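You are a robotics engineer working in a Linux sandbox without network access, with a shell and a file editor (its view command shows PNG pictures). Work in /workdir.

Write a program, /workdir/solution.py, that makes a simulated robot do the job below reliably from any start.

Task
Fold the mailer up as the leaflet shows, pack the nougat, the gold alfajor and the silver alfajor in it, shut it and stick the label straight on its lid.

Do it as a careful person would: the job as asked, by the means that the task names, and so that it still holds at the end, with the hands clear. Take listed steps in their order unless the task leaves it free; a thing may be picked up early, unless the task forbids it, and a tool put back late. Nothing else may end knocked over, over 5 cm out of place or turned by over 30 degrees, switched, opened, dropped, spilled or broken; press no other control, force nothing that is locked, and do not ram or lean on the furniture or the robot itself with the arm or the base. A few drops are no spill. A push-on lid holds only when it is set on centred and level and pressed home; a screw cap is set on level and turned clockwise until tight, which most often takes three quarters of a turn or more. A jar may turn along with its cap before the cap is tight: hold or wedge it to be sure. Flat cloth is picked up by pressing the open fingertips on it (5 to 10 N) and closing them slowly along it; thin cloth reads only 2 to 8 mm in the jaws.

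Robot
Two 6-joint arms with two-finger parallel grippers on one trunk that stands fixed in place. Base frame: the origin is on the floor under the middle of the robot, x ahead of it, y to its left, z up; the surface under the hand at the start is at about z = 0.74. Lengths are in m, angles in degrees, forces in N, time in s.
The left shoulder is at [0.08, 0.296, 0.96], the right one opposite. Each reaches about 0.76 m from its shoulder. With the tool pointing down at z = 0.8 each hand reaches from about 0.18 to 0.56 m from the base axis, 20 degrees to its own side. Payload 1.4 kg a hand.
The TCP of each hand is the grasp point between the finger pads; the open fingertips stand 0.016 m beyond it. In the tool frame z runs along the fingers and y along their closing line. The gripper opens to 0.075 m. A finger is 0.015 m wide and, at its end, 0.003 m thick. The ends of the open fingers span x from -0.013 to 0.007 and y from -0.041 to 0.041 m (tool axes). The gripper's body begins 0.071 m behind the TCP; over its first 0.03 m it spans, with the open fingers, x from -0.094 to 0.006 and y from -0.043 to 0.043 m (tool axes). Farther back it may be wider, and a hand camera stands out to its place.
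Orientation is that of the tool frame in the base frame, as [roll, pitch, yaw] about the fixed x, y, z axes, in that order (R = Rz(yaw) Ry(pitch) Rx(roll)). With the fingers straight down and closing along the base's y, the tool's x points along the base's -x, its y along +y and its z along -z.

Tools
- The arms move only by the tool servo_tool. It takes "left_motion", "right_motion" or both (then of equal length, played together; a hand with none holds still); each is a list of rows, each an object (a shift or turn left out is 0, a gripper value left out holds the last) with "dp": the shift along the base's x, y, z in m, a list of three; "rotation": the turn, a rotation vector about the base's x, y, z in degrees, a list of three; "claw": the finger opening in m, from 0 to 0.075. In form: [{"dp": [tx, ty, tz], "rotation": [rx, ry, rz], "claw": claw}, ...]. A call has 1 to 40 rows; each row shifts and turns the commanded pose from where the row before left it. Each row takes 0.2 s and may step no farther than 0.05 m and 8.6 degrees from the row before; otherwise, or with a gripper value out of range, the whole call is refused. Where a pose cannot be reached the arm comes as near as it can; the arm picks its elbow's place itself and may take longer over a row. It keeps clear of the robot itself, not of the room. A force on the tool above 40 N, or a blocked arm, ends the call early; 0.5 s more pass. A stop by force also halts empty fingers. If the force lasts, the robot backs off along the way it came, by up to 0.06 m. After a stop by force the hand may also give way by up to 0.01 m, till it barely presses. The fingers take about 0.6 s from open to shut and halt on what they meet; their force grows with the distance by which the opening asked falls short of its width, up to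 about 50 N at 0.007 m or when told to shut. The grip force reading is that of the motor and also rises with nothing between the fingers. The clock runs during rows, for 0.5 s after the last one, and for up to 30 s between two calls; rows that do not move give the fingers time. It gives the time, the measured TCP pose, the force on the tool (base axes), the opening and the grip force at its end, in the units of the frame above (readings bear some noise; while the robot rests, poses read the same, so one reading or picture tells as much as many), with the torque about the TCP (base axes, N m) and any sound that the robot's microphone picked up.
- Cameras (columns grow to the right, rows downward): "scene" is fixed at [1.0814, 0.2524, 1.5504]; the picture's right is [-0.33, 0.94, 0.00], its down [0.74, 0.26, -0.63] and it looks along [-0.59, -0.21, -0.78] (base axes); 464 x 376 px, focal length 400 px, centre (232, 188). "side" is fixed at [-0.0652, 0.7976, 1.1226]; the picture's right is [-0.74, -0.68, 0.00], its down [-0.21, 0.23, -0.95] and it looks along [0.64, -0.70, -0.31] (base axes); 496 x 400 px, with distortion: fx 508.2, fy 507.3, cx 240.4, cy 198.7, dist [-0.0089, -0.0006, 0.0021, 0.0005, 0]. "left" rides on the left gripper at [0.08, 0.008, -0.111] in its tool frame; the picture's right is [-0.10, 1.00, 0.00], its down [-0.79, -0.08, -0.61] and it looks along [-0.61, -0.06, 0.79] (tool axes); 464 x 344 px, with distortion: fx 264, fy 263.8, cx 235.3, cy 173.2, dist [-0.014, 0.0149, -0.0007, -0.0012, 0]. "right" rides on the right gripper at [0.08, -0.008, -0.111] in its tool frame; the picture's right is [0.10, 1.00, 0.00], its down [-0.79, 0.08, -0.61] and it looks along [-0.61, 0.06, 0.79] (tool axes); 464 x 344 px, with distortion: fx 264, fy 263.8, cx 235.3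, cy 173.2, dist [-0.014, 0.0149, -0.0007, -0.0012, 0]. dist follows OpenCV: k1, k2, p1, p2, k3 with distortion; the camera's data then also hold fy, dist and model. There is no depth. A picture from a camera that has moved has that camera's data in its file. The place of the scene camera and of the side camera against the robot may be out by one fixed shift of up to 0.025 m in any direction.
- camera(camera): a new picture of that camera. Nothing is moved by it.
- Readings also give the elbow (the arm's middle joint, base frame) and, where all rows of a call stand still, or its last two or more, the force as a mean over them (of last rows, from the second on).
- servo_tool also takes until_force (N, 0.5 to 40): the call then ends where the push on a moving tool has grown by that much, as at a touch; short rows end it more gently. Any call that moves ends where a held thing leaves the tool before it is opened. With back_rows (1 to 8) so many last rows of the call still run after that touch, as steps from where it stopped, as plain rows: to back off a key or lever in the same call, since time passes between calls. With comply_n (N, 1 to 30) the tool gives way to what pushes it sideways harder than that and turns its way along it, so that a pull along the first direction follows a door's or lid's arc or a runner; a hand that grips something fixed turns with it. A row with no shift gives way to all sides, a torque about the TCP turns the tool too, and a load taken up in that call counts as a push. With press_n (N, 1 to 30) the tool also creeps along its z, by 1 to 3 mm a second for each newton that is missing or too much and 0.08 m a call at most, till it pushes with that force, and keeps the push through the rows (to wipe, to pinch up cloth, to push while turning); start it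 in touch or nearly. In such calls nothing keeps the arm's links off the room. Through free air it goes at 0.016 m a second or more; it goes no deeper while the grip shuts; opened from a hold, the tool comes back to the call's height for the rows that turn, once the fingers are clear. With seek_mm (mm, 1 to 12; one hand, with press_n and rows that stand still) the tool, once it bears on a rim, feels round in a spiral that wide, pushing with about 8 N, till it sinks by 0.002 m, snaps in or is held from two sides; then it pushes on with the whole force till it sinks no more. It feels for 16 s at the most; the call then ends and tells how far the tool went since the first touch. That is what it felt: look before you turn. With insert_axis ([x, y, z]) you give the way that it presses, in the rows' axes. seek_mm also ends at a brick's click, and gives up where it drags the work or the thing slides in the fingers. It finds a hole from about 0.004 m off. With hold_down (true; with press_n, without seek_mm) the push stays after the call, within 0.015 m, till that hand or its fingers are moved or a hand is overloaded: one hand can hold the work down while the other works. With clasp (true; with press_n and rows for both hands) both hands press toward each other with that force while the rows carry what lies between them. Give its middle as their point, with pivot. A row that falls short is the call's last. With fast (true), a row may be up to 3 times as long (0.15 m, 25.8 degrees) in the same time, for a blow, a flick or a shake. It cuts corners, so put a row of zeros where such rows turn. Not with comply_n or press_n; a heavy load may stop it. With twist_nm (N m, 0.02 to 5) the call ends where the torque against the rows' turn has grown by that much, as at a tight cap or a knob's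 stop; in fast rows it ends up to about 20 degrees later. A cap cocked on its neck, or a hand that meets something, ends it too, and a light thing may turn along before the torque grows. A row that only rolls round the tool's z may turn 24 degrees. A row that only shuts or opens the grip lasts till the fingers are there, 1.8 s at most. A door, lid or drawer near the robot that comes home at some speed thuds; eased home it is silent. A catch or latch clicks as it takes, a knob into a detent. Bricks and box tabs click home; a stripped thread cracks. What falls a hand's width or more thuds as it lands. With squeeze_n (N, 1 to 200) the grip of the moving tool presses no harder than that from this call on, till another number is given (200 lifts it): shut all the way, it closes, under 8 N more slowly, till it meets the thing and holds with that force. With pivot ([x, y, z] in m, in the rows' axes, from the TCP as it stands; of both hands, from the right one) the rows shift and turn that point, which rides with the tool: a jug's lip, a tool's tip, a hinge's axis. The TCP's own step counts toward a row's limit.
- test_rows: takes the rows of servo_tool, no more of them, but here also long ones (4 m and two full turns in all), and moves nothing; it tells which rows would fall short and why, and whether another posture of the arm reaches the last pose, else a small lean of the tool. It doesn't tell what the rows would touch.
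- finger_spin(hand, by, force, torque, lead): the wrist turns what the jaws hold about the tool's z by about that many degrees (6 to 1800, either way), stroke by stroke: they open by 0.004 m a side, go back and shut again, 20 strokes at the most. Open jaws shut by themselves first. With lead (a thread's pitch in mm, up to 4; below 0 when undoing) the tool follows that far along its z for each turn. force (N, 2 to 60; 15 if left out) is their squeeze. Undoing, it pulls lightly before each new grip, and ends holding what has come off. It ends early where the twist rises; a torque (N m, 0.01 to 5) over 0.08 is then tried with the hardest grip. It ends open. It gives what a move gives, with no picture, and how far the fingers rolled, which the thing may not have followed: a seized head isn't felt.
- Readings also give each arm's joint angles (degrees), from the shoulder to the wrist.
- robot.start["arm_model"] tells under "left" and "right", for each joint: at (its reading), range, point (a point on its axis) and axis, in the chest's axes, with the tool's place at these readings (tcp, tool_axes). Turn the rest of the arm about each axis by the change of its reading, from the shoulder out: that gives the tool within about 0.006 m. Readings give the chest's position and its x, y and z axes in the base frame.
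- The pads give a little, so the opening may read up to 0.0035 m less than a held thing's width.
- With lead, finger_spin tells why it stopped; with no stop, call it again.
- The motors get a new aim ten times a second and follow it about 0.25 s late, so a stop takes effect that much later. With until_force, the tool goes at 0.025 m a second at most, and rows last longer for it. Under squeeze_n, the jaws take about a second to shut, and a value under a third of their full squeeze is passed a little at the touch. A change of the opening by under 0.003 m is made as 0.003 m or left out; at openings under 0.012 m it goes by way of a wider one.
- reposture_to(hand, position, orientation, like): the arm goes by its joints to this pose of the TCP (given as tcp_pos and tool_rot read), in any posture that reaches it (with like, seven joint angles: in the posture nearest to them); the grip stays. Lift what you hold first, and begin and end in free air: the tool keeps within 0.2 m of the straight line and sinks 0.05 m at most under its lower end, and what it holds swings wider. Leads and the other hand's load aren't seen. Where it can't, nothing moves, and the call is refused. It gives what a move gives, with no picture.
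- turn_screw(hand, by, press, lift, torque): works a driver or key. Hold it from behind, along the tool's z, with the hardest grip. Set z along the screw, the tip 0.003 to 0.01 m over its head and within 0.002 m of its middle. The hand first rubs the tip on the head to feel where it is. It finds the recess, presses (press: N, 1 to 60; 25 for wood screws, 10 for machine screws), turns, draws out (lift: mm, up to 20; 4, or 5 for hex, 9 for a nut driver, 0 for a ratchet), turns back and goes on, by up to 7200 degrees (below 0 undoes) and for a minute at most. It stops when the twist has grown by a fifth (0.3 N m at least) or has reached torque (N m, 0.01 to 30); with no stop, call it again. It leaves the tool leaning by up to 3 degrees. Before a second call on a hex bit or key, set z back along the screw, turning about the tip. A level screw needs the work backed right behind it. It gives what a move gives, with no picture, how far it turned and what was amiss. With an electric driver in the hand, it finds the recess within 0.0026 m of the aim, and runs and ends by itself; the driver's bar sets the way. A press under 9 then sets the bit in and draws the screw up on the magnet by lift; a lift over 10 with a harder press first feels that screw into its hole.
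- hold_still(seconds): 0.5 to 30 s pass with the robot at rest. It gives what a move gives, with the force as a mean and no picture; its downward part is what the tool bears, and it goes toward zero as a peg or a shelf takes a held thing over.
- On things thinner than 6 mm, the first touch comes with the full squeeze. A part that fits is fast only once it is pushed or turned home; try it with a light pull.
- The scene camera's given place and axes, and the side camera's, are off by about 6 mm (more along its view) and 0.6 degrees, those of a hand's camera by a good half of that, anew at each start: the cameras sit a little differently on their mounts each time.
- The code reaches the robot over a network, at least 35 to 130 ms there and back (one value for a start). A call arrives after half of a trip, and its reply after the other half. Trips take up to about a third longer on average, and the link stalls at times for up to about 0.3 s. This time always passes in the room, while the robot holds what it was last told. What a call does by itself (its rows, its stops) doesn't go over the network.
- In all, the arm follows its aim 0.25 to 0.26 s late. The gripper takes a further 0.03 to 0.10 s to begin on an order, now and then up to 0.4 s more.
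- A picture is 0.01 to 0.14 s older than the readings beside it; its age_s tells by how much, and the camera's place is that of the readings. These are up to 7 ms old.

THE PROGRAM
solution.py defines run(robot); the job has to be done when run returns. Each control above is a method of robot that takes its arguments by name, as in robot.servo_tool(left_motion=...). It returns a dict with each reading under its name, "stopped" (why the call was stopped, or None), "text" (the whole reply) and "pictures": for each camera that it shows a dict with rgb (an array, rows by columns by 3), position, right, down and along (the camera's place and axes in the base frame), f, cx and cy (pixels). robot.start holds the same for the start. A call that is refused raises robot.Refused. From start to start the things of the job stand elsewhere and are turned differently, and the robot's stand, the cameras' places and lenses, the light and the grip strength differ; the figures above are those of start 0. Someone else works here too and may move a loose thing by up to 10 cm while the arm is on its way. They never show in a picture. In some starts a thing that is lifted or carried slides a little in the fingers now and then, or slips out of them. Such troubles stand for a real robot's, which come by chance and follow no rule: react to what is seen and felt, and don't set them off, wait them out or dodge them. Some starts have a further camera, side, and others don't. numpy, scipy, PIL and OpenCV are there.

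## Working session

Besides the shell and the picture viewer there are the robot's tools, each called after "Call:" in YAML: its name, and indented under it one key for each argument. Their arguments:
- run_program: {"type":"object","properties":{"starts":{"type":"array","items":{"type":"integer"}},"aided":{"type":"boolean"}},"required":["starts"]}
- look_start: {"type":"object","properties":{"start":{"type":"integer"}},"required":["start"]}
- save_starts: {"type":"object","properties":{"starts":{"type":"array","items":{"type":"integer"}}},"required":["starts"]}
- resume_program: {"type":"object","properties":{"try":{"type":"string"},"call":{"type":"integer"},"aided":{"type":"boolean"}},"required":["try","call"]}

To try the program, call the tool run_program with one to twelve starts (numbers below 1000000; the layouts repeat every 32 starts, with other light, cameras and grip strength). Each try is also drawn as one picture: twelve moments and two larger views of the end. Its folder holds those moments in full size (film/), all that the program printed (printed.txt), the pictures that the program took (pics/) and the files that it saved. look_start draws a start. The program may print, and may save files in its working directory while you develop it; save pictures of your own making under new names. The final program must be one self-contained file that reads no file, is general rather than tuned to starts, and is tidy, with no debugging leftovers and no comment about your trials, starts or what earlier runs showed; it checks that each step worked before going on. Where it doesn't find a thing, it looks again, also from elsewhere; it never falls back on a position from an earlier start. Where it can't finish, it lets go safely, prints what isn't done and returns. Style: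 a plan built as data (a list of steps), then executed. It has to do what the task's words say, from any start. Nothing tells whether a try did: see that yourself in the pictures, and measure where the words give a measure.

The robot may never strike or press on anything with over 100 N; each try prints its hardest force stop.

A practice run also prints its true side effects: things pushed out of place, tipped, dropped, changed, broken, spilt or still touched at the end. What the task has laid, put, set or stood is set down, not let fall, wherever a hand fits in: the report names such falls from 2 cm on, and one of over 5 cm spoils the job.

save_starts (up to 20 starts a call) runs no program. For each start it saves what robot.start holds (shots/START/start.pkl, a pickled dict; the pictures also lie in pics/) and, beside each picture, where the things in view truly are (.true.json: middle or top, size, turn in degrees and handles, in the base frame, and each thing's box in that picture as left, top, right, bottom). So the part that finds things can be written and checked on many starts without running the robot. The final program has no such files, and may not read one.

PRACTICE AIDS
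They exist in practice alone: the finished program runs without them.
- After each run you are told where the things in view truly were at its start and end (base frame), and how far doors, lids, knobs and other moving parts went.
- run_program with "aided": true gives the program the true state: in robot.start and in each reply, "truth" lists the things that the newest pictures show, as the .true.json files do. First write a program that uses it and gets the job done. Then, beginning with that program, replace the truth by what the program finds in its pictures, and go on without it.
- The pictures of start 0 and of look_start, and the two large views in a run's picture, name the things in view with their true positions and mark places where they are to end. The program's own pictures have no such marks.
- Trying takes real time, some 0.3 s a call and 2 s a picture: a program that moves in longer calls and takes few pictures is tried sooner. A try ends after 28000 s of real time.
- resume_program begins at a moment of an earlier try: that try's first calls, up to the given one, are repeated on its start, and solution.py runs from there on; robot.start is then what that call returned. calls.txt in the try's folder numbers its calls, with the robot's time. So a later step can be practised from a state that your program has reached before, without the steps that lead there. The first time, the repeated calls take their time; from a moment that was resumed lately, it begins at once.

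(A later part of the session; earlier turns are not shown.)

```bash
cd /workdir && wc -l src/*.py devhead.py exp/*.py && cat build.sh
```

```text
   187 src/a_geom.py
   139 src/b_model.py
   299 src/c_vision.py
   269 src/d_robot.py
   100 src/e_calib.py
   144 src/f_plan.py
    59 src/g_job.py
   203 src/h_fold.py
    82 devhead.py
    11 exp/cal.py
    19 exp/cal1.py
    34 exp/cal2.py
    21 exp/col.py
     8 exp/find1.py
    17 exp/finger.py
    43 exp/finger2.py
    23 exp/grip.py
    22 exp/ident.py
    21 exp/ident_a.py
    21 exp/ident_b.py
    17 exp/offline.py
    65 exp/outline.py
    19 exp/p1.py
    27 exp/p2.py
    40 exp/p3.py
    36 exp/p4.py
    10 exp/p5.py
    17 exp/p6.py
    44 exp/servo1.py
     3 exp/steps.py
    16 exp/top.py
  2016 total
#!/bin/bash
# build.sh exp/x.py : dev build
cd /workdir; cat src/*.py devhead.py "$@" > solution.py; python3 -c "import ast;ast.parse(open('solution.py').read())"
```

```bash
cd /workdir && cat src/a_geom.py src/b_model.py
```

```text
import copy
import math

import cv2
import numpy as np
from scipy.optimize import least_squares
from scipy.spatial.transform import Rotation

# ---------------------------------------------------------------- geometry

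EX, EY, EZ = np.eye(3)


def vec(*a):
    return np.array(a, float)


def unit(v):
    v = np.asarray(v, float)
    return v / max(np.linalg.norm(v), 1e-12)


def skew(v):
    return np.array([[0, -v[2], v[1]], [v[2], 0, -v[0]], [-v[1], v[0], 0]])


def rot_exp(v):
    """Rotation matrix of a rotation vector in radians."""
    angle = math.sqrt(v[0] * v[0] + v[1] * v[1] + v[2] * v[2])
    if angle < 1e-12:
        return np.eye(3)
    k = skew(v) / angle
    return np.eye(3) + math.sin(angle) * k + (1 - math.cos(angle)) * (k @ k)


def rot_log(r):
    return cv2.Rodrigues(np.ascontiguousarray(r))[0].ravel() if np.trace(r) < 2.99 else \
        0.5 * vec(r[2, 1] - r[1, 2], r[0, 2] - r[2, 0], r[1, 0] - r[0, 1])


def rot(axis, degrees):
    """Rotation about an axis, or an array of them for an array of angles."""
    k, angle = skew(unit(axis)), np.radians(degrees)[..., None, None]
    return np.eye(3) + np.sin(angle) * k + (1 - np.cos(angle)) * (k @ k)


def turned(r, v):
    return (r @ np.asarray(v, float)[..., None])[..., 0]


def pose(p=(0, 0, 0), r=np.eye(3)):
    """A pose from a place and axes, or an array of poses from arrays of them."""
    p = np.asarray(p, float)
    t = np.zeros(np.broadcast_shapes(p.shape[:-1], r.shape[:-2]) + (4, 4))
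    t[..., :3, :3], t[..., :3, 3], t[..., 3, 3] = r, p, 1
    return t


def inv(t):
    return pose(-t[:3, :3].T @ t[:3, 3], t[:3, :3].T)


def apply(t, points):
    return np.asarray(points, float) @ t[:3, :3].T + t[:3, 3]


def turn_about(point, axis, degrees):
    r = rot(axis, degrees)
    return pose(point - turned(r, point), r)


def gap(a, b):
    """Shift and rotation vector that lead from pose a to pose b."""
    return np.r_[b[:3, 3] - a[:3, 3], rot_log(b[:3, :3] @ a[:3, :3].T)]


def nudge(t, d):
    return pose(t[:3, 3] + d[:3], rot_exp(d[3:]) @ t[:3, :3])


def yaw_of(t):
    return math.degrees(math.atan2(t[1, 0], t[0, 0]))


def wrap(degrees, period=360.0):
    return (degrees + period / 2) % period - period / 2


DOWN = np.diag([-1.0, 1.0, -1.0])


class Chain:
    """Kinematics of one arm, from the model that the robot gives; angles in radians."""

    JOINTS = [0, 1, 3, 4, 5, 6]

    def __init__(self, model, chest):
        self.at = np.radians(model["at"])[self.JOINTS]
        self.low, self.high = np.radians(model["range"])[self.JOINTS].T
        self.points = np.array(model["point"])[self.JOINTS] + chest
        self.axes = np.array([unit(a) for a in np.array(model["axis"])[self.JOINTS]])
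        u, _, vt = np.linalg.svd(np.array(model["tool_axes"]).T)
        self.tool = pose(np.array(model["tcp"]) + chest, u @ vt)
        wrist = self.points[5] + self.axes[5] * ((self.points[4] - self.points[5]) @ self.axes[5])
        self.wrist = apply(inv(self.tool), wrist)
        self.bones = np.linalg.norm(np.diff([*self.points[1:4], wrist], axis=0), axis=1)
        self.sense = np.where([1, 0, 0, 0, 1, 1], -self.axes[0, 2], 1)
        self.zero = np.zeros(6)
        self.zero = self.at - self.postures(self.tool)[0]

    def postures(self, tools):
        """Joint angles for an array of poses, with the places of shoulder, elbow and both wrist joints.
        Beyond the arm's reach the elbow's angle goes on falling."""
        x, y, z = np.moveaxis(tools[..., :3, :3], -1, 0)
        wrist = tools[..., :3, 3] + turned(tools[..., :3, :3], self.wrist)
        azimuth = np.arctan2(wrist[..., 1] - self.points[0, 1], wrist[..., 0] - self.points[0, 0])
        ahead = np.stack([np.cos(azimuth), np.sin(azimuth), 0 * azimuth], -1)
        aside = np.cross(EZ, ahead)
        pitch = np.arctan2((z * ahead).sum(-1), -z[..., 2])
        along = ahead * np.sin(pitch)[..., None] - EZ * np.cos(pitch)[..., None]
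        shoulder = self.points[0] * (1, 1, 0) + EZ * self.points[1, 2] + ahead * np.linalg.norm((self.points[1] - self.points[0])[:2])
        upper, fore, short = self.bones
        span = wrist - short * along - shoulder
        cosine = ((span ** 2).sum(-1) - upper ** 2 - fore ** 2) / (2 * upper * fore)
        bend = np.arccos(np.clip(cosine, -1, 1))
        rise = np.arctan2((span * ahead).sum(-1), span[..., 2]) - np.arctan2(fore * np.sin(bend), upper + fore * np.cos(bend))
        elbow = shoulder + upper * (ahead * np.sin(rise)[..., None] + EZ * np.cos(rise)[..., None])
        fifth = np.cross(along, aside)
        q = np.stack([-azimuth, rise, bend - 6 * np.maximum(cosine - 1, 0), np.pi - pitch - rise - bend,
                      np.arcsin(np.clip((z * aside).sum(-1), -1, 1)), np.arctan2(-(fifth * y).sum(-1), -(fifth * x).sum(-1))], -1)
        return q * self.sense + self.zero, np.stack([shoulder, elbow, shoulder + span, wrist], -2)

    def tools(self, q):
        """The tool's poses for an array of joint angles."""
        out = self.tool
        for i in reversed(range(6)):
            out = turn_about(self.points[i], self.axes[i], np.degrees(q[..., i] - self.at[i])) @ out
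        return out

    def frames(self, q):
        """Point and axis of each joint, and the tool's pose."""
        r, t = np.eye(3), np.zeros(3)
        points, axes = np.empty((6, 3)), np.empty((6, 3))
        for i in range(6):
            points[i], axes[i] = r @ self.points[i] + t, r @ self.axes[i]
            step = rot_exp(self.axes[i] * (q[i] - self.at[i]))
            t = t + r @ (self.points[i] - step @ self.points[i])
            r = r @ step
        return points, axes, pose(t, r) @ self.tool

    def forward(self, q):
        return self.frames(q)[2]

    def jacobian(self, q):
        points, axes, tool = self.frames(q)
        return np.vstack([np.cross(axes, tool[:3, 3] - points).T, axes.T]), tool

    def load(self, q):
        """The torque of the arm's own weight about each joint, in N m."""
        points, axes, tool = self.frames(q)
        centres = [(points[1] + points[2]) / 2, (points[2] + points[3]) / 2, points[4], points[5], apply(tool, (-0.04, 0, -0.1))]
        weights = 9.81 * vec(1.47, 0.98, 0.47, 0.4, 0.7)
        torque = np.zeros(6)
        for j in range(1, 6):
            arm = weights[j - 1:] @ (centres[j - 1:] - points[j])
            torque[j] = arm[0] * axes[j, 1] - arm[1] * axes[j, 0]
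        return torque

    def inverse(self, target, q, limits=(-np.inf, np.inf), rounds=40):
        """Joint angles nearest to the target pose, and what is left of the way in m."""
        weight = vec(1, 1, 1, 0.2, 0.2, 0.2)
        q = np.array(q, float)
        for _ in range(rounds):
            jac, tool = self.jacobian(q)
            error = gap(tool, target) * weight
            if np.linalg.norm(error) < 2e-5:
                break
            jac = jac * weight[:, None]
            step = np.linalg.solve(jac.T @ jac + 1e-4 * np.eye(6), jac.T @ error)
            pinned = (q + step < limits[0]) & (q <= limits[0]) | (q + step > limits[1]) & (q >= limits[1])
            if pinned.any():
                jac = jac * ~pinned
                step = np.linalg.solve(jac.T @ jac + 1e-4 * np.eye(6), jac.T @ error)
            q = np.clip(q + step / max(1.0, np.abs(step).max() / 0.4), *limits)
            if np.abs(step).max() < 1e-5:
                break
        return q, float(np.linalg.norm(error))


# ---------------------------------------------------------------- the mailer's shape
# Its frame: origin in the middle of the base, x toward the lid, y to the left, z up.

CARD = 0.003
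HALF_DEPTH, HALF_WIDTH, HEIGHT = 0.054, 0.0833, 0.0727
LID_HINGE, FLAP_HINGE = HALF_DEPTH + HEIGHT, 0.2311
SIDES = {"left": 1, "right": -1}


def blank_panels():
    """Each panel of the flat blank: parent, a point of its crease, the way it extends, outline."""

    def mirrored(half):
        return half + [(u, -v) for u, v in reversed(half) if v]

    slot = [(0.0175, 0.074), (0.0395, 0.074), (0.0395, 0.0785), (0.0175, 0.0785)]
    ear = [(0.0565, 0.080), (0.1245, 0.080), (0.1228, 0.105), (0.110, 0.1288), (0.061, 0.1288), (0.0572, 0.125)]
    inner = [(0.052, 0.1631), (0.0505, 0.2335), (0.038, 0.2335), (0.037, 0.2375), (0.020, 0.2375), (0.019, 0.2335)]
    wing = [(0.128, 0.0723), (0.226, 0.0723), (0.203, 0.135), (0.173, 0.135), (0.160, 0.126), (0.148, 0.114),
            (0.139, 0.102), (0.133, 0.090)]
    panels = {
        "base": (None, (0, 0), (1, 0), mirrored([(-HALF_DEPTH, HALF_WIDTH), (HALF_DEPTH, HALF_WIDTH)])),
        "front": ("base", (-HALF_DEPTH, 0), (-1, 0), mirrored(
            [(-0.1155, 0), (-0.1185, 0.0078), (-0.1264, 0.011), (-0.1264, 0.080), (-HALF_DEPTH, 0.080)])),
        "back": ("base", (HALF_DEPTH, 0), (1, 0), mirrored([(HALF_DEPTH, 0.080), (LID_HINGE, 0.080)])),
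        "lid": ("back", (LID_HINGE, 0), (1, 0), mirrored([(LID_HINGE, 0.0723), (FLAP_HINGE, 0.0723)])),
        "flap": ("lid", (FLAP_HINGE, 0), (1, 0), mirrored(
            [(FLAP_HINGE, 0.0665), (0.278, 0.0665), (0.288, 0.0638), (0.295, 0.0565), (0.2977, 0.0465)])),
    }
    holes = []
    for side, s in SIDES.items():
        parts = {
            "front ear": ("front", 0.080, [(-u, v) for u, v in ear]),
            "back ear": ("back", 0.080, ear),
            "outer": ("base", HALF_WIDTH, [(-0.0555, HALF_WIDTH), (0.0555, HALF_WIDTH), (0.0555, 0.1563), (-0.0555, 0.1563)]),
            "top": (side + " outer", 0.1563, [(-0.052, 0.1563), (0.052, 0.1563), (0.052, 0.1631), (-0.052, 0.1631)]),
            "inner": (side + " top", 0.1631, inner + [(-u, v) for u, v in reversed(inner)]),
            "wing": ("lid", 0.0723, wing),
        }
        for part, (parent, crease, outline) in parts.items():
            panels[side + " " + part] = (parent, (0, s * crease), (0, s), [(u, s * v) for u, v in outline])
        holes += [[(k * u, s * v) for u, v in slot] for k in (1, -1)]
    return panels, holes


PANELS, SLOTS = blank_panels()
NAMES = list(PANELS)
INDEX = {name: i for i, name in enumerate(NAMES)}
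PARENT = [INDEX.get(PANELS[n][0], -1) for n in NAMES]
CREASE_POINT = np.array([PANELS[n][1] + (0,) for n in NAMES], float)
CREASE_AXIS = np.array([np.cross(PANELS[n][2] + (0,), EZ) for n in NAMES])


def carried_by():
    """[i, j] tells whether folding crease j moves panel i."""
    table = np.zeros((len(NAMES), len(NAMES)), bool)
    for i in range(len(NAMES)):
        j = i
        while j > 0:
            table[i, j] = True
            j = PARENT[j]
    return table


CARRIED = carried_by()
MAP_ORIGIN, MAP_STEP = vec(-0.135, -0.245), 0.0005


def panel_map():
    """The flat blank as a raster of panel numbers, -1 beside it."""
    image = np.full((981, 881), 255, np.uint8)
    for value, outline in [(i, PANELS[n][3]) for i, n in enumerate(NAMES)] + [(255, s) for s in SLOTS]:
        cv2.fillPoly(image, [np.round((np.array(outline) - MAP_ORIGIN) / MAP_STEP * 8).astype(np.int32)], value, shift=3)
    return image.astype(np.int8)


PANEL_MAP = panel_map()


def outline_samples(step=0.004):
    """Points along every panel's outline: panel number, point and outward normal in the flat blank."""
    owner, points, normals = [], [], []
    for i, outline, inward in [(i, PANELS[n][3], 1) for i, n in enumerate(NAMES)] + [(0, s, -1) for s in SLOTS]:
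        corners = np.array(outline)
        following = np.roll(corners, -1, 0)
        sense = inward * np.sign(np.sum(corners[:, 0] * following[:, 1] - corners[:, 1] * following[:, 0]))
        for a, b in zip(corners, following):
            count = int(np.linalg.norm(b - a) / step)
            along = unit(b - a)
            for k in range(count):
                owner.append(i)
                points.append([*(a + (b - a) * (k + 0.5) / count), 0])
                normals.append([sense * along[1], -sense * along[0], 0])
    return np.array(owner), np.array(points), np.array(normals)


EDGE_OWNER, EDGE_POINT, EDGE_NORMAL = outline_samples()


class Mailer:
    """Where the mailer is and how far each crease is folded, in degrees."""

    def __init__(self, frame, angles=None):
        self.frame = frame
        self.angles = np.zeros(len(NAMES)) if angles is None else np.array(angles, float)

    def __getitem__(self, name):
        return self.angles[INDEX[name]]

    def folded(self, changes):
        other = Mailer(self.frame.copy(), self.angles)
        for name, angle in changes.items():
            other.angles[INDEX[name]] = angle
        return other

    def poses(self):
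        """For each panel, the transform from the flat blank into the base frame."""
        out = [self.frame]
        for i in range(1, len(NAMES)):
            out.append(out[PARENT[i]] @ turn_about(CREASE_POINT[i], CREASE_AXIS[i], self.angles[i]))
        return np.array(out)

    def point(self, panel, u, v, w=0.0):
        return apply(self.poses()[INDEX[panel]], (u, v, w))


def cast(poses, eye, targets):
    """For rays from the eye through the targets: the first panel met (-1 for none) and how far along."""
    first, reach = np.full(len(targets), -1), np.full(len(targets), np.inf)
    for i, panel in enumerate(poses):
        origin = (eye - panel[:3, 3]) @ panel[:3, :3]
        rays = (targets - eye) @ panel[:3, :3]
        t = -origin[2] / np.where(np.abs(rays[:, 2]) < 1e-9, 1e-9, rays[:, 2])
        cell = np.clip(np.round((origin[:2] + t[:, None] * rays[:, :2] - MAP_ORIGIN) / MAP_STEP), 0, (880, 980)).astype(int)
        hit = (PANEL_MAP[cell[:, 1], cell[:, 0]] == i) & (t > 0) & (t < reach)
        first[hit], reach[hit] = i, t[hit]
    return first, reach
```

```bash
cd /workdir && cat src/c_vision.py src/d_robot.py
```

```text
# ---------------------------------------------------------------- pictures

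def box_corners(xs, ys, zs):
    return [(x, y, z) for x in xs for y in ys for z in zs]


# A finger's cross sections in the tool frame: z, least x, greatest x, thickness.
FINGER_SECTIONS = [(0.016, -0.007, 0.007, 0.003), (-0.011, -0.028, 0.007, 0.007), (-0.045, -0.056, 0.008, 0.020),
                   (-0.064, -0.098, 0.008, 0.024), (-0.080, -0.098, 0.008, 0.024)]


def gripper_pieces(opening):
    """Convex pieces of a gripper in its tool frame; the last two are the camera and its boom."""
    pieces = []
    for s in (1, -1):
        rings = [box_corners((back, front), (s * opening / 2, s * (opening / 2 + thick)), (z,))
                 for z, back, front, thick in FINGER_SECTIONS]
        pieces += [a + b for a, b in zip(rings, rings[1:])]
    pieces.append(box_corners((-0.096, 0.007), (-0.043, 0.043), (-0.071, -0.098)))
    pieces.append(box_corners((-0.096, -0.014), (-0.030, 0.030), (-0.098, -0.200)))
    pieces.append(box_corners((-0.014, 0.085), (-0.013, 0.013), (-0.118, -0.138)))
    pieces.append(box_corners((0.078, 0.112), (-0.022, 0.022), (-0.102, -0.136)))
    return [np.array(p) for p in pieces]


def sample(image, xy):
    """Bilinear samples of an image at an array (rows, columns, 2) of pixel places."""
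    return cv2.remap(image, xy.astype(np.float32), None, cv2.INTER_LINEAR, borderMode=cv2.BORDER_REPLICATE)


class View:
    """A picture with the camera's pose, how uncertain that pose is, and what the robot hides in it."""

    def __init__(self, picture):
        self.rgb = picture["rgb"].astype(np.float32)
        self.height, self.width = self.rgb.shape[:2]
        self.focal = vec(picture["f"], picture.get("fy", picture["f"]))
        self.centre = vec(picture["cx"], picture["cy"])
        self.dist = np.array(picture.get("dist", np.zeros(5)), float)
        u, _, vt = np.linalg.svd(np.array([picture["right"], picture["down"], picture["along"]]).T)
        self.given = pose(picture["position"], u @ vt)
        self.expect(self.given, np.diag([0.015] * 3 + [0.012] * 3) ** 2)
        smooth = cv2.GaussianBlur(self.rgb, (0, 0), 0.7)
        self.green = np.log((smooth[..., 1] + 8) / (smooth[..., 0] + 8))
        self.card_green = 0.53
        self.hidden = np.zeros((self.height, self.width), np.uint8)

    def expect(self, camera, covariance):
        self.prior, self.pose, self.covariance = camera, camera.copy(), covariance

    @property
    def teal(self):
        """About 1 on the card, 0 on grey things and below 0 on wood."""
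        return 1 + (self.green - np.float32(self.card_green)) / np.float32(0.5)

    def project(self, points):
        """Pixel places and depths."""
        local = (np.atleast_2d(points) - self.pose[:3, 3]) @ self.pose[:3, :3]
        depth = local[:, 2]
        x, y = np.clip(local[:, :2] / np.maximum(depth, 1e-3)[:, None], -3, 3).T
        k1, k2, p1, p2, k3 = self.dist
        r2 = np.minimum(x * x + y * y, 2.0)
        radial = 1 + r2 * (k1 + r2 * (k2 + r2 * k3))
        bent = np.c_[x * radial + 2 * p1 * x * y + p2 * (r2 + 2 * x * x), y * radial + p1 * (r2 + 2 * y * y) + 2 * p2 * x * y]
        return bent * self.focal + self.centre, depth

    def rays(self, pixels):
        """Directions in the base frame, of depth 1."""
        matrix = np.array([[self.focal[0], 0, self.centre[0]], [0, self.focal[1], self.centre[1]], [0, 0, 1]])
        flat = cv2.undistortPoints(np.asarray(pixels, float).reshape(-1, 1, 2), matrix, self.dist).reshape(-1, 2)
        return np.c_[flat, np.ones(len(flat))] @ self.pose[:3, :3].T

    def on_level(self, pixels, z):
        rays = self.rays(pixels)
        return self.pose[:3, 3] + rays * ((z - self.pose[2, 3]) / rays[:, 2])[:, None]

    def within(self, pixels, border=0):
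        return (pixels >= border).all(-1) & (pixels <= vec(self.width, self.height) - 1 - border).all(-1)

    def hide(self, corners, margin):
        """Marks what a convex body covers."""
        pixels, depth = self.project(corners)
        if depth.max() < 0.02:
            return
        near = depth > 0.01
        hull = cv2.convexHull(np.round(pixels[near]).astype(np.int32))
        cv2.fillConvexPoly(self.hidden, hull, 1)
        cv2.polylines(self.hidden, [hull], True, 1, int(np.clip(2 * margin * self.focal[0] / depth[near].mean(), 1, 80)))

    def steepness(self, points, normals):
        """How fast a pixel moves along its normal when the point moves."""
        local = (points - self.pose[:3, 3]) @ self.pose[:3, :3]
        n = normals * self.focal
        inner = np.c_[n, -(n * local[:, :2]).sum(1) / local[:, 2]] / local[:, 2:]
        return inner @ self.pose[:3, :3].T


def outline_in(view, poses):
    """The part of the mailer's silhouette that the view should show: panel, point, pixel and its outward normal."""
    turned = poses[EDGE_OWNER, :3, :3]
    points = np.einsum("nij,nj->ni", turned, EDGE_POINT) + poses[EDGE_OWNER, :3, 3]
    outward, face = np.einsum("nij,nj->ni", turned, EDGE_NORMAL), turned[:, :, 2]
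    eye = view.pose[:3, 3]
    sight = points - eye
    across = np.cross(np.cross(face, outward), sight)
    across *= (np.sign((across * outward).sum(1)) / (np.linalg.norm(across, axis=1) + 1e-12))[:, None]
    points = points + face * (np.sign((across * face).sum(1)) * CARD / 2)[:, None]
    pixels, depth = view.project(points)
    keep = view.within(pixels, 4) & (depth > 0.03)
    owner, points, pixels, depth, across, outward, face = (
        a[keep] for a in (EDGE_OWNER, points, pixels, depth, across, outward, face))
    pixel_size = (depth / view.focal[0])[:, None]
    along = view.project(points + np.cross(face, outward) * 1e-3)[0] - pixels
    normals = np.c_[-along[:, 1], along[:, 0]]
    length = np.linalg.norm(along, axis=1)
    normals /= (length + 1e-9)[:, None]
    normals *= np.sign(((view.project(points + across * 1e-3)[0] - pixels) * normals).sum(1))[:, None]
    weight = np.minimum(length * pixel_size[:, 0] / 1e-3, 1) * np.minimum(0.004 / pixel_size[:, 0] / 3, 1)
    count = len(points)
    met = cast(poses, eye, np.vstack([points + across * pixel_size * k for k in (0.7, 3.0)]))[0]
    free = (met[:count] < 0) & (met[count:] < 0) & (weight > 0.05)
    return tuple(a[free] for a in (owner, points, pixels, normals, weight))


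def find_rims(view, pixels, normals, reach):
    """How far along each normal the card really ends, and where such an end was found."""
    steps = np.arange(-reach - 3, reach + 3.01, 0.5)
    places = pixels[:, None] + steps[None, :, None] * normals[:, None]
    teal = sample(view.teal, places)
    unseen = (sample(view.hidden, places) > 0) | ~view.within(places)
    n = len(steps) - 12
    part = lambda a, k: a[:, 6 + k:6 + k + n]
    ends = (part(teal, 0) > 0.3) & (part(teal, 1) <= 0.3) & (part(teal, 5) < 0.25)
    ends &= np.maximum(part(teal, -3), part(teal, -6)) > 0.55
    ends &= ~(part(unseen, -4) | part(unseen, 0) | part(unseen, 5))
    distance = np.where(ends, np.abs(steps[6:6 + n]), np.inf)
    rows, best = np.arange(len(pixels)), distance.argmin(1)
    found = np.isfinite(distance[rows, best])
    window = best[:, None] + np.arange(13)
    colours = sample(view.rgb, places[rows[:, None], window])
    inside, outside = colours[:, 1], colours[:, 12]
    change = outside - inside
    share = ((colours - inside[:, None]) * change[:, None]).sum(2) / ((change * change).sum(1)[:, None] + 1)
    last = 11 - np.argmax(share[:, 11::-1] < 0.5, axis=1)
    a, b = share[rows, last], share[rows, last + 1]
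    offset = steps[best + last] + 0.5 * np.clip((0.5 - a) / (b - a + 1e-6), 0, 1)
    seen = ~unseen[:, len(steps) // 2 - 4:len(steps) // 2 + 6].any(1)
    return offset, found, seen


class Fit:
    """Moves a guess of the mailer and the cameras' poses until the outlines agree with the pictures."""

    def __init__(self, views, guess, shift=0.0, turn=0.0, slack=None):
        self.views, self.guess = views, guess
        self.mailer = guess.folded({})
        spread = np.zeros(len(NAMES))
        for name, degrees in (slack or {}).items():
            spread[INDEX[name]] = math.radians(degrees)
        self.spread = np.maximum(np.r_[shift, shift, math.radians(turn), spread[1:]], 1e-6)
        self.size = len(self.spread)
        self.covariance, self.agreement, self.support = None, [], np.zeros(len(NAMES))

    def drift(self):
        """How far the estimate has moved from the guess."""
        moved = gap(self.guess.frame, self.mailer.frame)
        return np.concatenate([moved[[0, 1, 5]], np.radians(self.mailer.angles - self.guess.angles)[1:]]
                              + [gap(v.prior, v.pose) for v in self.views])

    def step(self, reach):
        poses = self.mailer.poses()
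        total = self.size + 6 * len(self.views)
        prior = np.zeros((total, total))
        prior[:self.size, :self.size] = np.diag(self.spread ** -2)
        pivots = np.einsum("nij,nj->ni", poses[:, :3, :3], CREASE_POINT) + poses[:, :3, 3]
        axes = np.einsum("nij,nj->ni", poses[:, :3, :3], CREASE_AXIS)
        blocks, misses, weights = [np.zeros((0, total))], [np.zeros(0)], [np.zeros(0)]
        self.agreement, self.support = [], np.zeros(len(NAMES))
        for k, view in enumerate(self.views):
            own = slice(self.size + 6 * k, self.size + 6 * k + 6)
            prior[own, own] = np.linalg.inv(view.covariance)
            owner, points, pixels, normals, weight = outline_in(view, poses)
            if not len(points):
                self.agreement.append((0, 0))
                continue
            offset, found, seen = find_rims(view, pixels, normals, reach)
            close = found & (np.abs(offset) < 1.5)
            self.agreement.append((int(close.sum()), int((seen | close).sum())))
            np.add.at(self.support, owner[close], 1)
            owner, points, normals = owner[found], points[found], normals[found]
            g = view.steepness(points, normals)
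            rows = np.zeros((len(g), total))
            rows[:, :2] = g[:, :2]
            rows[:, 2] = np.cross(points - self.mailer.frame[:3, 3], g)[:, 2]
            lever = np.cross(axes[None], points[:, None] - pivots[None])
            rows[:, 3:self.size] = ((lever * g[:, None]).sum(2) * CARRIED[owner])[:, 1:]
            rows[:, own] = -np.c_[g, np.cross(points - view.pose[:3, 3], g)]
            blocks.append(rows)
            misses.append(offset[found])
            weights.append(weight[found])
        rows, miss, weight = np.vstack(blocks), np.concatenate(misses), np.concatenate(weights)
        scale, drift, change = max(0.7, reach / 4), self.drift(), np.zeros(total)
        for _ in range(3):
            robust = weight / (1 + ((miss - rows @ change) / scale) ** 2) / (2 * scale) ** 2
            normal = rows.T @ (rows * robust[:, None]) + prior
            change = np.linalg.solve(normal, rows.T @ (robust * miss) - prior @ drift)
        self.covariance = np.linalg.inv(normal)
        self.mailer.frame = nudge(self.mailer.frame, vec(change[0], change[1], 0, 0, 0, change[2]))
        self.mailer.angles[1:] += np.degrees(change[3:self.size])
        for k, view in enumerate(self.views):
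            view.pose = nudge(view.pose, change[self.size + 6 * k:self.size + 6 * k + 6])

    def run(self, reach=24):
        for r in (40, 40, 32, 24, 24, 16, 16, 12, 8, 8, 5, 5, 3, 3, 3):
            if r <= reach:
                self.step(r)
        return self

    def doubt(self, name):
        """Standard deviation of a crease's angle, in degrees."""
        return math.degrees(math.sqrt(self.covariance[2 + INDEX[name], 2 + INDEX[name]]))


FINGER_CONTOUR = np.array([(0.008, 0.0236, -0.055), (0.0066, 0.007, -0.0112), (0.0067, 0.0022, 0.0146),
                           (0.0067, -0.0004, 0.0146), (-0.0068, -0.0003, 0.0146), (-0.056, 0.0018, -0.045)])


def mount_from_fingers(views, nominal, opening):
    """The camera's true pose in the tool frame, from where its own fingers show in these views."""
    points, tangents = [], []
    for s in (1, -1):
        corners = FINGER_CONTOUR * (1, s, 1) + (0, s * opening / 2, 0)
        for a, b, count in zip(corners, corners[1:], (12, 8, 3, 5, 12)):
            points += [a + (b - a) * (k + 0.5) / count for k in range(count)]
            tangents += [unit(b - a)] * count
    points, tangents = np.array(points), np.array(tangents)
    slopes = [[cv2.Sobel(np.log(v.rgb + 8), cv2.CV_32F, *d) for d in ((1, 0), (0, 1))] for v in views]
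    lens = copy.copy(views[0])
    spread = vec(0.0022, 0.0022, 0.004, 0.003, 0.003, 0.003)

    def pixels(x, at=points):
        lens.pose = nominal @ pose(x[:3], rot_exp(x[3:]))
        return lens.project(at)[0]

    def contrast(places, normals):
        return sum(np.sqrt(np.linalg.norm(sample(gx, places) * normals[..., :1] + sample(gy, places) * normals[..., 1:], axis=2))
                   for gx, gy in slopes)

    x = np.zeros(6)
    start = pixels(x)
    along = pixels(x, points + tangents * 1e-4) - start
    normals = np.c_[-along[:, 1], along[:, 0]] / np.linalg.norm(along, axis=1)[:, None]
    shifts = np.stack(np.meshgrid(*[np.arange(-20, 21.0)] * 2), -1).reshape(-1, 2)
    goal = np.vstack([start[part] + shifts[contrast(start[part] + shifts[:, None], normals[None, part]).sum(1).argmax()]
                      for part in (slice(0, 40), slice(40, 80))])
    x = least_squares(lambda x: np.r_[(pixels(x) - goal).ravel() / 4, x / spread], x).x
    for reach in (3, 2, 2):
        steps = np.arange(-reach, reach + 0.01, 0.25)
        now = pixels(x)
        strength = contrast(now[:, None] + steps[None, :, None] * normals[:, None], normals[:, None]) ** 2
        weight = np.maximum(strength - 0.6 * strength.max(1, keepdims=True), 0)
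        weight *= np.abs(steps - steps[strength.argmax(1)][:, None]) < 1.6
        goal = now + normals * ((weight * steps).sum(1) / (weight.sum(1) + 1e-9))[:, None]
        x = least_squares(lambda x: np.r_[((pixels(x) - goal) * normals).sum(1) / 0.5, x / spread], x, loss="soft_l1").x
    return nominal @ pose(x[:3], rot_exp(x[3:]))


def card_colour(view):
    """The greenest colour that covers a good part of the view, which is the card's; None if there is none."""
    red, green, blue = view.rgb.transpose(2, 0, 1)
    likely = (green > 60) & (view.green > 0.33) & (blue < 1.3 * green) & (blue > 0.7 * green) & (view.hidden == 0)
    likely = cv2.erode(likely.astype(np.uint8), np.ones((5, 5), np.uint8)) > 0
    return float(np.percentile(view.green[likely], 55)) if likely.sum() > 800 else None


def find_blank(views, level):
    """A rough frame of the flat blank, by laying its shape over the table as the views show it."""
    cell = 0.005
    xs, ys = np.arange(-0.15, 1.15, cell), np.arange(-0.75, 0.85, cell)
    grid = np.stack(list(np.meshgrid(xs, ys, indexing="ij")) + [np.full((len(xs), len(ys)), level)], -1).reshape(-1, 3)
    votes = np.zeros((len(xs), len(ys)), np.float32)
    for view in views:
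        pixels, depth = view.project(grid)
        pixels = pixels.reshape(len(xs), len(ys), 2)
        teal = sample(view.teal, pixels)
        seen = view.within(pixels) & (depth.reshape(teal.shape) > 0.05) & (sample(view.hidden, pixels) == 0)
        votes += seen * ((teal > 0.6) * 1.0 - (teal < -0.1) * 1.0).astype(np.float32)
    half = 62
    offsets = np.stack(np.meshgrid(*[np.arange(-half, half + 1) * cell] * 2, indexing="ij"), -1)
    best = (-np.inf, None)
    for yaw in range(-180, 180, 3):
        shape = (sample((PANEL_MAP >= 0).astype(np.float32), (offsets @ rot(EZ, yaw)[:2, :2] - MAP_ORIGIN) / MAP_STEP))
        shape = 1.5 * shape - 0.5 * cv2.dilate(shape, np.ones((11, 11), np.uint8))
        _, score, _, (j, i) = cv2.minMaxLoc(cv2.matchTemplate(votes, shape, cv2.TM_CCORR))
        if score > best[0]:
            best = (score, pose((xs[i + half], ys[j + half], level), rot(EZ, yaw)))
    return best[1] if best[0] * cell ** 2 > 0.03 else None


# ---------------------------------------------------------------- the robot

TABLE = 0.74
TIP = 0.016
FRICTION = np.radians([0.41, 0.32, 0.48, 1.0, 0.92, 0.93])
FRICTION_PER_LOAD = np.radians([0, 0.14, 0.13, 0.14, 0, 0])
SCATTER = np.radians([0.12, 0.2, 0.3, 0.3, 0.15, 0.15])
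BACKLASH = np.radians([0.13, 0.10, 0.06, 0.17, 0.12, 0.14])
STIFFNESS = vec(80, 80, 80, 10, 10, 10)
ROW_TIME = 0.2


class Unfinished(Exception):
    """A step could not be done."""


class Stop:
    """A point of a hand's path: its pose, jaw opening and the force it exerts, with the mailer's shape at that
    moment and the things that the fingers may touch. The pose may be an array of candidates."""

    def __init__(self, tool, claw=None, force=(0, 0, 0), mailer=None, touch=(), tag=""):
        self.tool, self.claw, self.force = tool, claw, np.asarray(force, float)
        self.mailer, self.touch, self.tag = mailer, touch, tag

    def but(self, shift=(0, 0, 0), **changes):
        other = copy.copy(self)
        other.__dict__.update(changes)
        other.tool = pose(other.tool[..., :3, 3] + shift, other.tool[..., :3, :3])
        return other


def tagged(stops, *tags):
    return [stop for stop in stops if stop.tag in tags]


class Hand:
    """One arm: what its motors read, where it was told to be, and where its tool truly is."""

    def __init__(self, name, start):
        self.name, self.side = name, SIDES[name]
        self.chain = Chain(start["arm_model"][name], np.array(start["chest position"]))
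        self.offset = np.zeros(6)
        self.lean = np.zeros(6)
        self.habit = np.tile([1.0, 0.0], (6, 1))
        self.habit_doubt = np.tile(np.diag([0.15, math.radians(0.25)]) ** 2, (6, 1, 1))
        self.calibrated = False
        self.read(start)
        self.aim = self.reading.copy()
        self.goal = self.tool()
        self.claw, self.force = self.opening, np.zeros(3)
        self.mount = self.nominal_mount = inv(self.reading) @ View(start["pictures"][name]).given

    def read(self, reply):
        name = self.name
        turn = Rotation.from_euler("xyz", reply[name + "_tool_rot"], degrees=True).as_matrix()
        self.reading = pose(reply[name + "_tcp_pos"], turn)
        self.motor = self.chain.inverse(self.reading, np.radians(reply[name + "_joint angles"])[Chain.JOINTS], rounds=3)[0]
        self.opening = float(reply[name + "_grip_width"])
        self.wrench = np.r_[reply[name + "_contact_force"], reply[name + "_torque"]]

    def joints(self):
        return self.motor + self.offset - BACKLASH * self.lean

    def tool(self):
        return self.chain.forward(self.joints())

    def limits(self, spare=0.0):
        low = self.chain.low + self.offset + 0.035
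        low[2] = max(low[2], math.radians(21))
        return low + spare, self.chain.high + self.offset - 0.035 - spare

    def solve(self, target, seed=None, spare=0.0):
        """True joint angles for a pose, and by how much it is missed; spare keeps them off their limits."""
        limits = self.limits(spare)
        return self.chain.inverse(target, np.clip(self.chain.postures(target)[0], *limits) if seed is None else seed, limits)

    def band(self, q):
        return FRICTION + FRICTION_PER_LOAD * np.abs(self.chain.load(q))

    def lead(self, q, lean):
        """How far a command has to be ahead of the motors to keep them going that way."""
        return self.habit[:, 0] * self.band(q) * lean + self.habit[:, 1]

    def asked(self):
        return self.chain.inverse(self.aim, self.motor)[0]

    def learn(self, moved):
        """Adapts the friction's size and bias to how far the joints trail after a move through free air."""
        miss = self.asked() - self.motor - self.lead(self.motor, self.lean)
        for j, band in enumerate(self.band(self.motor)):
            if moved[j] and abs(miss[j]) < 0.02:
                slope = vec(band * self.lean[j], 1)
                spread = self.habit_doubt[j] @ slope
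                gain = spread / (slope @ spread + SCATTER[j] ** 2)
                self.habit[j] += gain * miss[j]
                self.habit_doubt[j] -= 0.9 * np.outer(gain, spread)

    def command(self, q, lean, force):
        """The pose to ask for, so that the joints rest at q when they come from the side of lean and exert the force."""
        wanted = q - self.offset + BACKLASH * lean + self.lead(q, lean) + self.chain.jacobian(q)[0][:3].T @ force / STIFFNESS
        return self.chain.forward(np.clip(wanted, self.chain.low + 0.006, self.chain.high - 0.006))

    def push(self):
        """The force that the tool exerts, as far as the joints' lag shows it while they move."""
        torque = STIFFNESS * (self.asked() - self.motor - self.lead(self.motor, self.lean))
        weight = 1 / (STIFFNESS * SCATTER)
        return np.linalg.lstsq(self.chain.jacobian(self.motor)[0][:3].T * weight[:, None], torque * weight, rcond=None)[0]


def between(a, b, share):
    return nudge(a, gap(a, b) * share)


class Rig:
    """Moves the hands along paths of true tool poses and takes pictures whose poses are corrected."""

    def __init__(self, robot):
        self.robot = robot
        self.hands = {name: Hand(name, robot.start) for name in SIDES}
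        self.left, self.right = self.hands["left"], self.hands["right"]
        self.fixed = [name for name in ("scene", "side") if name in robot.start["pictures"]]
        self.fixed_pose = {}
        self.card_green = {}
        self.reply = robot.start

    def take(self, reply):
        self.reply = reply
        for hand in self.hands.values():
            hand.read(reply)
        return reply

    def play(self, commands, claws=None, **options):
        """Sends commanded poses, one a row, as many for each hand. Tells whether all rows ran."""
        rows = {hand: [] for hand in commands}
        last = {hand: hand.aim for hand in commands}
        for k in range(len(next(iter(commands.values())))):
            steps = {hand: gap(last[hand], poses[k]) for hand, poses in commands.items()}
            parts = int(max(max(np.linalg.norm(d[:3]) / 0.048, np.linalg.norm(d[3:]) / 0.145) for d in steps.values())) + 1
            for hand, d in steps.items():
                for _ in range(parts):
                    row = {"dp": (d[:3] / parts).tolist(), "rotation": np.degrees(d[3:] / parts).tolist()}
                    if claws and hand in claws:
                        hand.claw = row["claw"] = float(np.clip(claws[hand][k], 0, 0.075))
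                    rows[hand].append(row)
                last[hand] = commands[hand][k]
        count = len(next(iter(rows.values())))
        for first in range(0, count, 40):
            motions = {hand.name + "_motion": part[first:first + 40] for hand, part in rows.items()}
            reply = self.take(self.robot.servo_tool(**motions, **options))
            if reply["stopped"] or "out of reach" in reply["text"]:
                trace("cut short", reply["stopped"], [line for line in reply["text"].split("\n") if "reach" in line])  #dev
                for hand in commands:
                    self.anchor(hand)
                return False
        for hand in commands:
            hand.aim = last[hand]
        return True

    def anchor(self, hand):
        """Commands the pose where the hand is, after a call that ended at an unknown point of its rows."""
        hand.aim, hand.goal, hand.force = hand.reading.copy(), hand.tool(), np.zeros(3)
        turn = Rotation.from_matrix(hand.aim[:3, :3]).as_euler("xyz", degrees=True)
        self.take(self.robot.reposture_to(hand=hand.name, position=hand.aim[:3, 3].tolist(), orientation=turn.tolist()))

    def follow(self, tracks, rest=1, **options):
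        """Runs tracks of rows (true joint angles, opening, force), leading each joint by its friction."""
        commands, claws = {}, {}
        for hand, track in tracks.items():
            track = track + track[-1:] * rest
            lean, before, commands[hand] = hand.lean.copy(), hand.joints(), []
            for q, _, force in track:
                moving = np.abs(q - before) > 0.002
                lean = np.where(moving, np.sign(q - before), lean)
                before = np.where(moving, q, before)
                commands[hand].append(hand.command(q, lean, force))
            claws[hand] = [claw for _, claw, _ in track]
            hand.lean, hand.goal, hand.force = lean, hand.chain.forward(track[-1][0]), track[-1][2]
        return self.play(commands, claws, **options)

    def move(self, paths, speed=0.12, free=False, **options):
        """Takes each hand through its stops: on straight lines, or by its joints where free."""
        paths = {hand: path if isinstance(path, list) else [path] for hand, path in paths.items()}
        legs = max(len(path) for path in paths.values())
        tracks = {hand: [] for hand in paths}
        at = {}
        for hand in paths:
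            begin = hand.goal if hand.force.any() else hand.tool()
            at[hand] = (Stop(begin, hand.claw, hand.force), hand.solve(begin, hand.joints())[0])
        for leg in range(legs):
            ends, count = {}, 1
            for hand, path in paths.items():
                (begin, q), end = at[hand], path[min(leg, len(path) - 1)]
                q_end, miss = hand.solve(end.tool, None if free else q)
                if miss > 0.002:  #dev
                    trace("miss", hand.name, round(miss, 4), np.degrees(q_end).round())  #dev
                ends[hand] = (end.but(claw=begin.claw if end.claw is None else end.claw), q_end)
                way = gap(begin.tool, end.tool)
                way = max(np.linalg.norm(way[:3]), 0.2 * np.linalg.norm(way[3:]), 0.2 * np.abs(q_end - q).max())
                count = max(count, math.ceil(way / (speed * ROW_TIME)), math.ceil(np.linalg.norm(end.force - begin.force) / 4))
            shares = np.arange(1, count + 1) / count
            if leg == legs - 1 and speed > 0.05:
                shares = np.r_[shares[:-1], 1 - 0.45 / count, 1 - 0.12 / count, 1]
            for hand in paths:
                (begin, q), (end, q_end) = at[hand], ends[hand]
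                for share in shares:
                    q = at[hand][1] + (q_end - at[hand][1]) * share if free else hand.solve(between(begin.tool, end.tool, share), q)[0]
                    tracks[hand].append((q, begin.claw + (end.claw - begin.claw) * share, begin.force + (end.force - begin.force) * share))
                at[hand] = (end, q)
        done = self.follow(tracks, **options)
        if done and free:
            for hand, track in tracks.items():
                hand.learn(np.abs(track[-1][0] - track[-6:][0][0]) > 0.03)
        return done

    def grip(self, hand, opening, **options):
        """Moves the jaws alone."""
        self.play({hand: [hand.aim] * 3}, {hand: [opening] * 3}, **options)

    def wait(self, seconds):
        self.take(self.robot.hold_still(seconds=seconds))

    def settle(self, hands, within=0.001, tries=3):
        """Corrects what friction has left between the hands and their goals."""
        for _ in range(tries):
            off = [h for h in hands if np.linalg.norm(gap(h.tool(), h.goal)[:3]) > within]
            if not off:
                return
            commands = {}
            for hand in off:
                error = hand.solve(hand.goal, hand.joints())[0] - hand.joints()
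                wrong = np.abs(error) > 0.0015
                turning = wrong & (error * hand.lean <= 0)
                hand.lean = np.where(turning, np.sign(error), hand.lean)
                lead, needed = hand.asked() - hand.motor, hand.lead(hand.motor, hand.lean)
                lead = np.where(turning, needed + 2 * BACKLASH * hand.lean, np.where(wrong, (lead + needed) / 2, lead))
                wanted = np.clip(hand.motor + lead + error * wrong, hand.chain.low + 0.006, hand.chain.high - 0.006)
                commands[hand] = [hand.chain.forward(wanted)] * 2
            self.play(commands)

    def view(self, name, picture=None):
        """A picture from a camera, with its best known pose and the robot marked as hiding what it covers."""
        view = View(picture or self.robot.camera(camera=name)["pictures"][name])
        own = self.hands.get(name)
        if own:
            view.motor, view.lean = own.motor.copy(), own.lean.copy()
            points, axes, tool = own.chain.frames(own.joints())
            camera = tool @ own.mount
            jac = np.vstack([np.cross(axes, camera[:3, 3] - points).T, axes.T])
            doubt = np.radians([0.12, 0.12, 0.15, 0.2, 0.2, 0.25] if own.calibrated else [1.5, 1.5, 1.5, 2, 2, 4])
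            floor = [0.0005] * 3 + [0.001] * 3 if own.calibrated else [0.004] * 3 + [0.005] * 3
            view.expect(camera, jac @ np.diag(doubt ** 2) @ jac.T + np.diag(floor) ** 2)
        elif name in self.fixed_pose:
            view.expect(*self.fixed_pose[name])
        for hand in self.hands.values():
            points, _, tool = hand.chain.frames(hand.joints())
            exact = hand.calibrated and (own or name in self.fixed_pose)
            margin = 0.003 if exact and hand is own else 0.006 if exact or hand is own else 0.015
            for piece in gripper_pieces(hand.opening)[:-3 if hand is own else None]:
                view.hide(apply(tool, piece), margin)
            if hand is not own:
                for a, b in ((1, 2), (2, 3), (3, 5), (4, 5)):
                    view.hide(np.array([points[a], points[b], points[b] + 1e-3]), 0.045)
        if name not in self.card_green and card_colour(view) is not None:
            self.card_green[name] = card_colour(view)
        view.card_green = self.card_green.get(name, view.card_green)
        view.name = name
        return view
```

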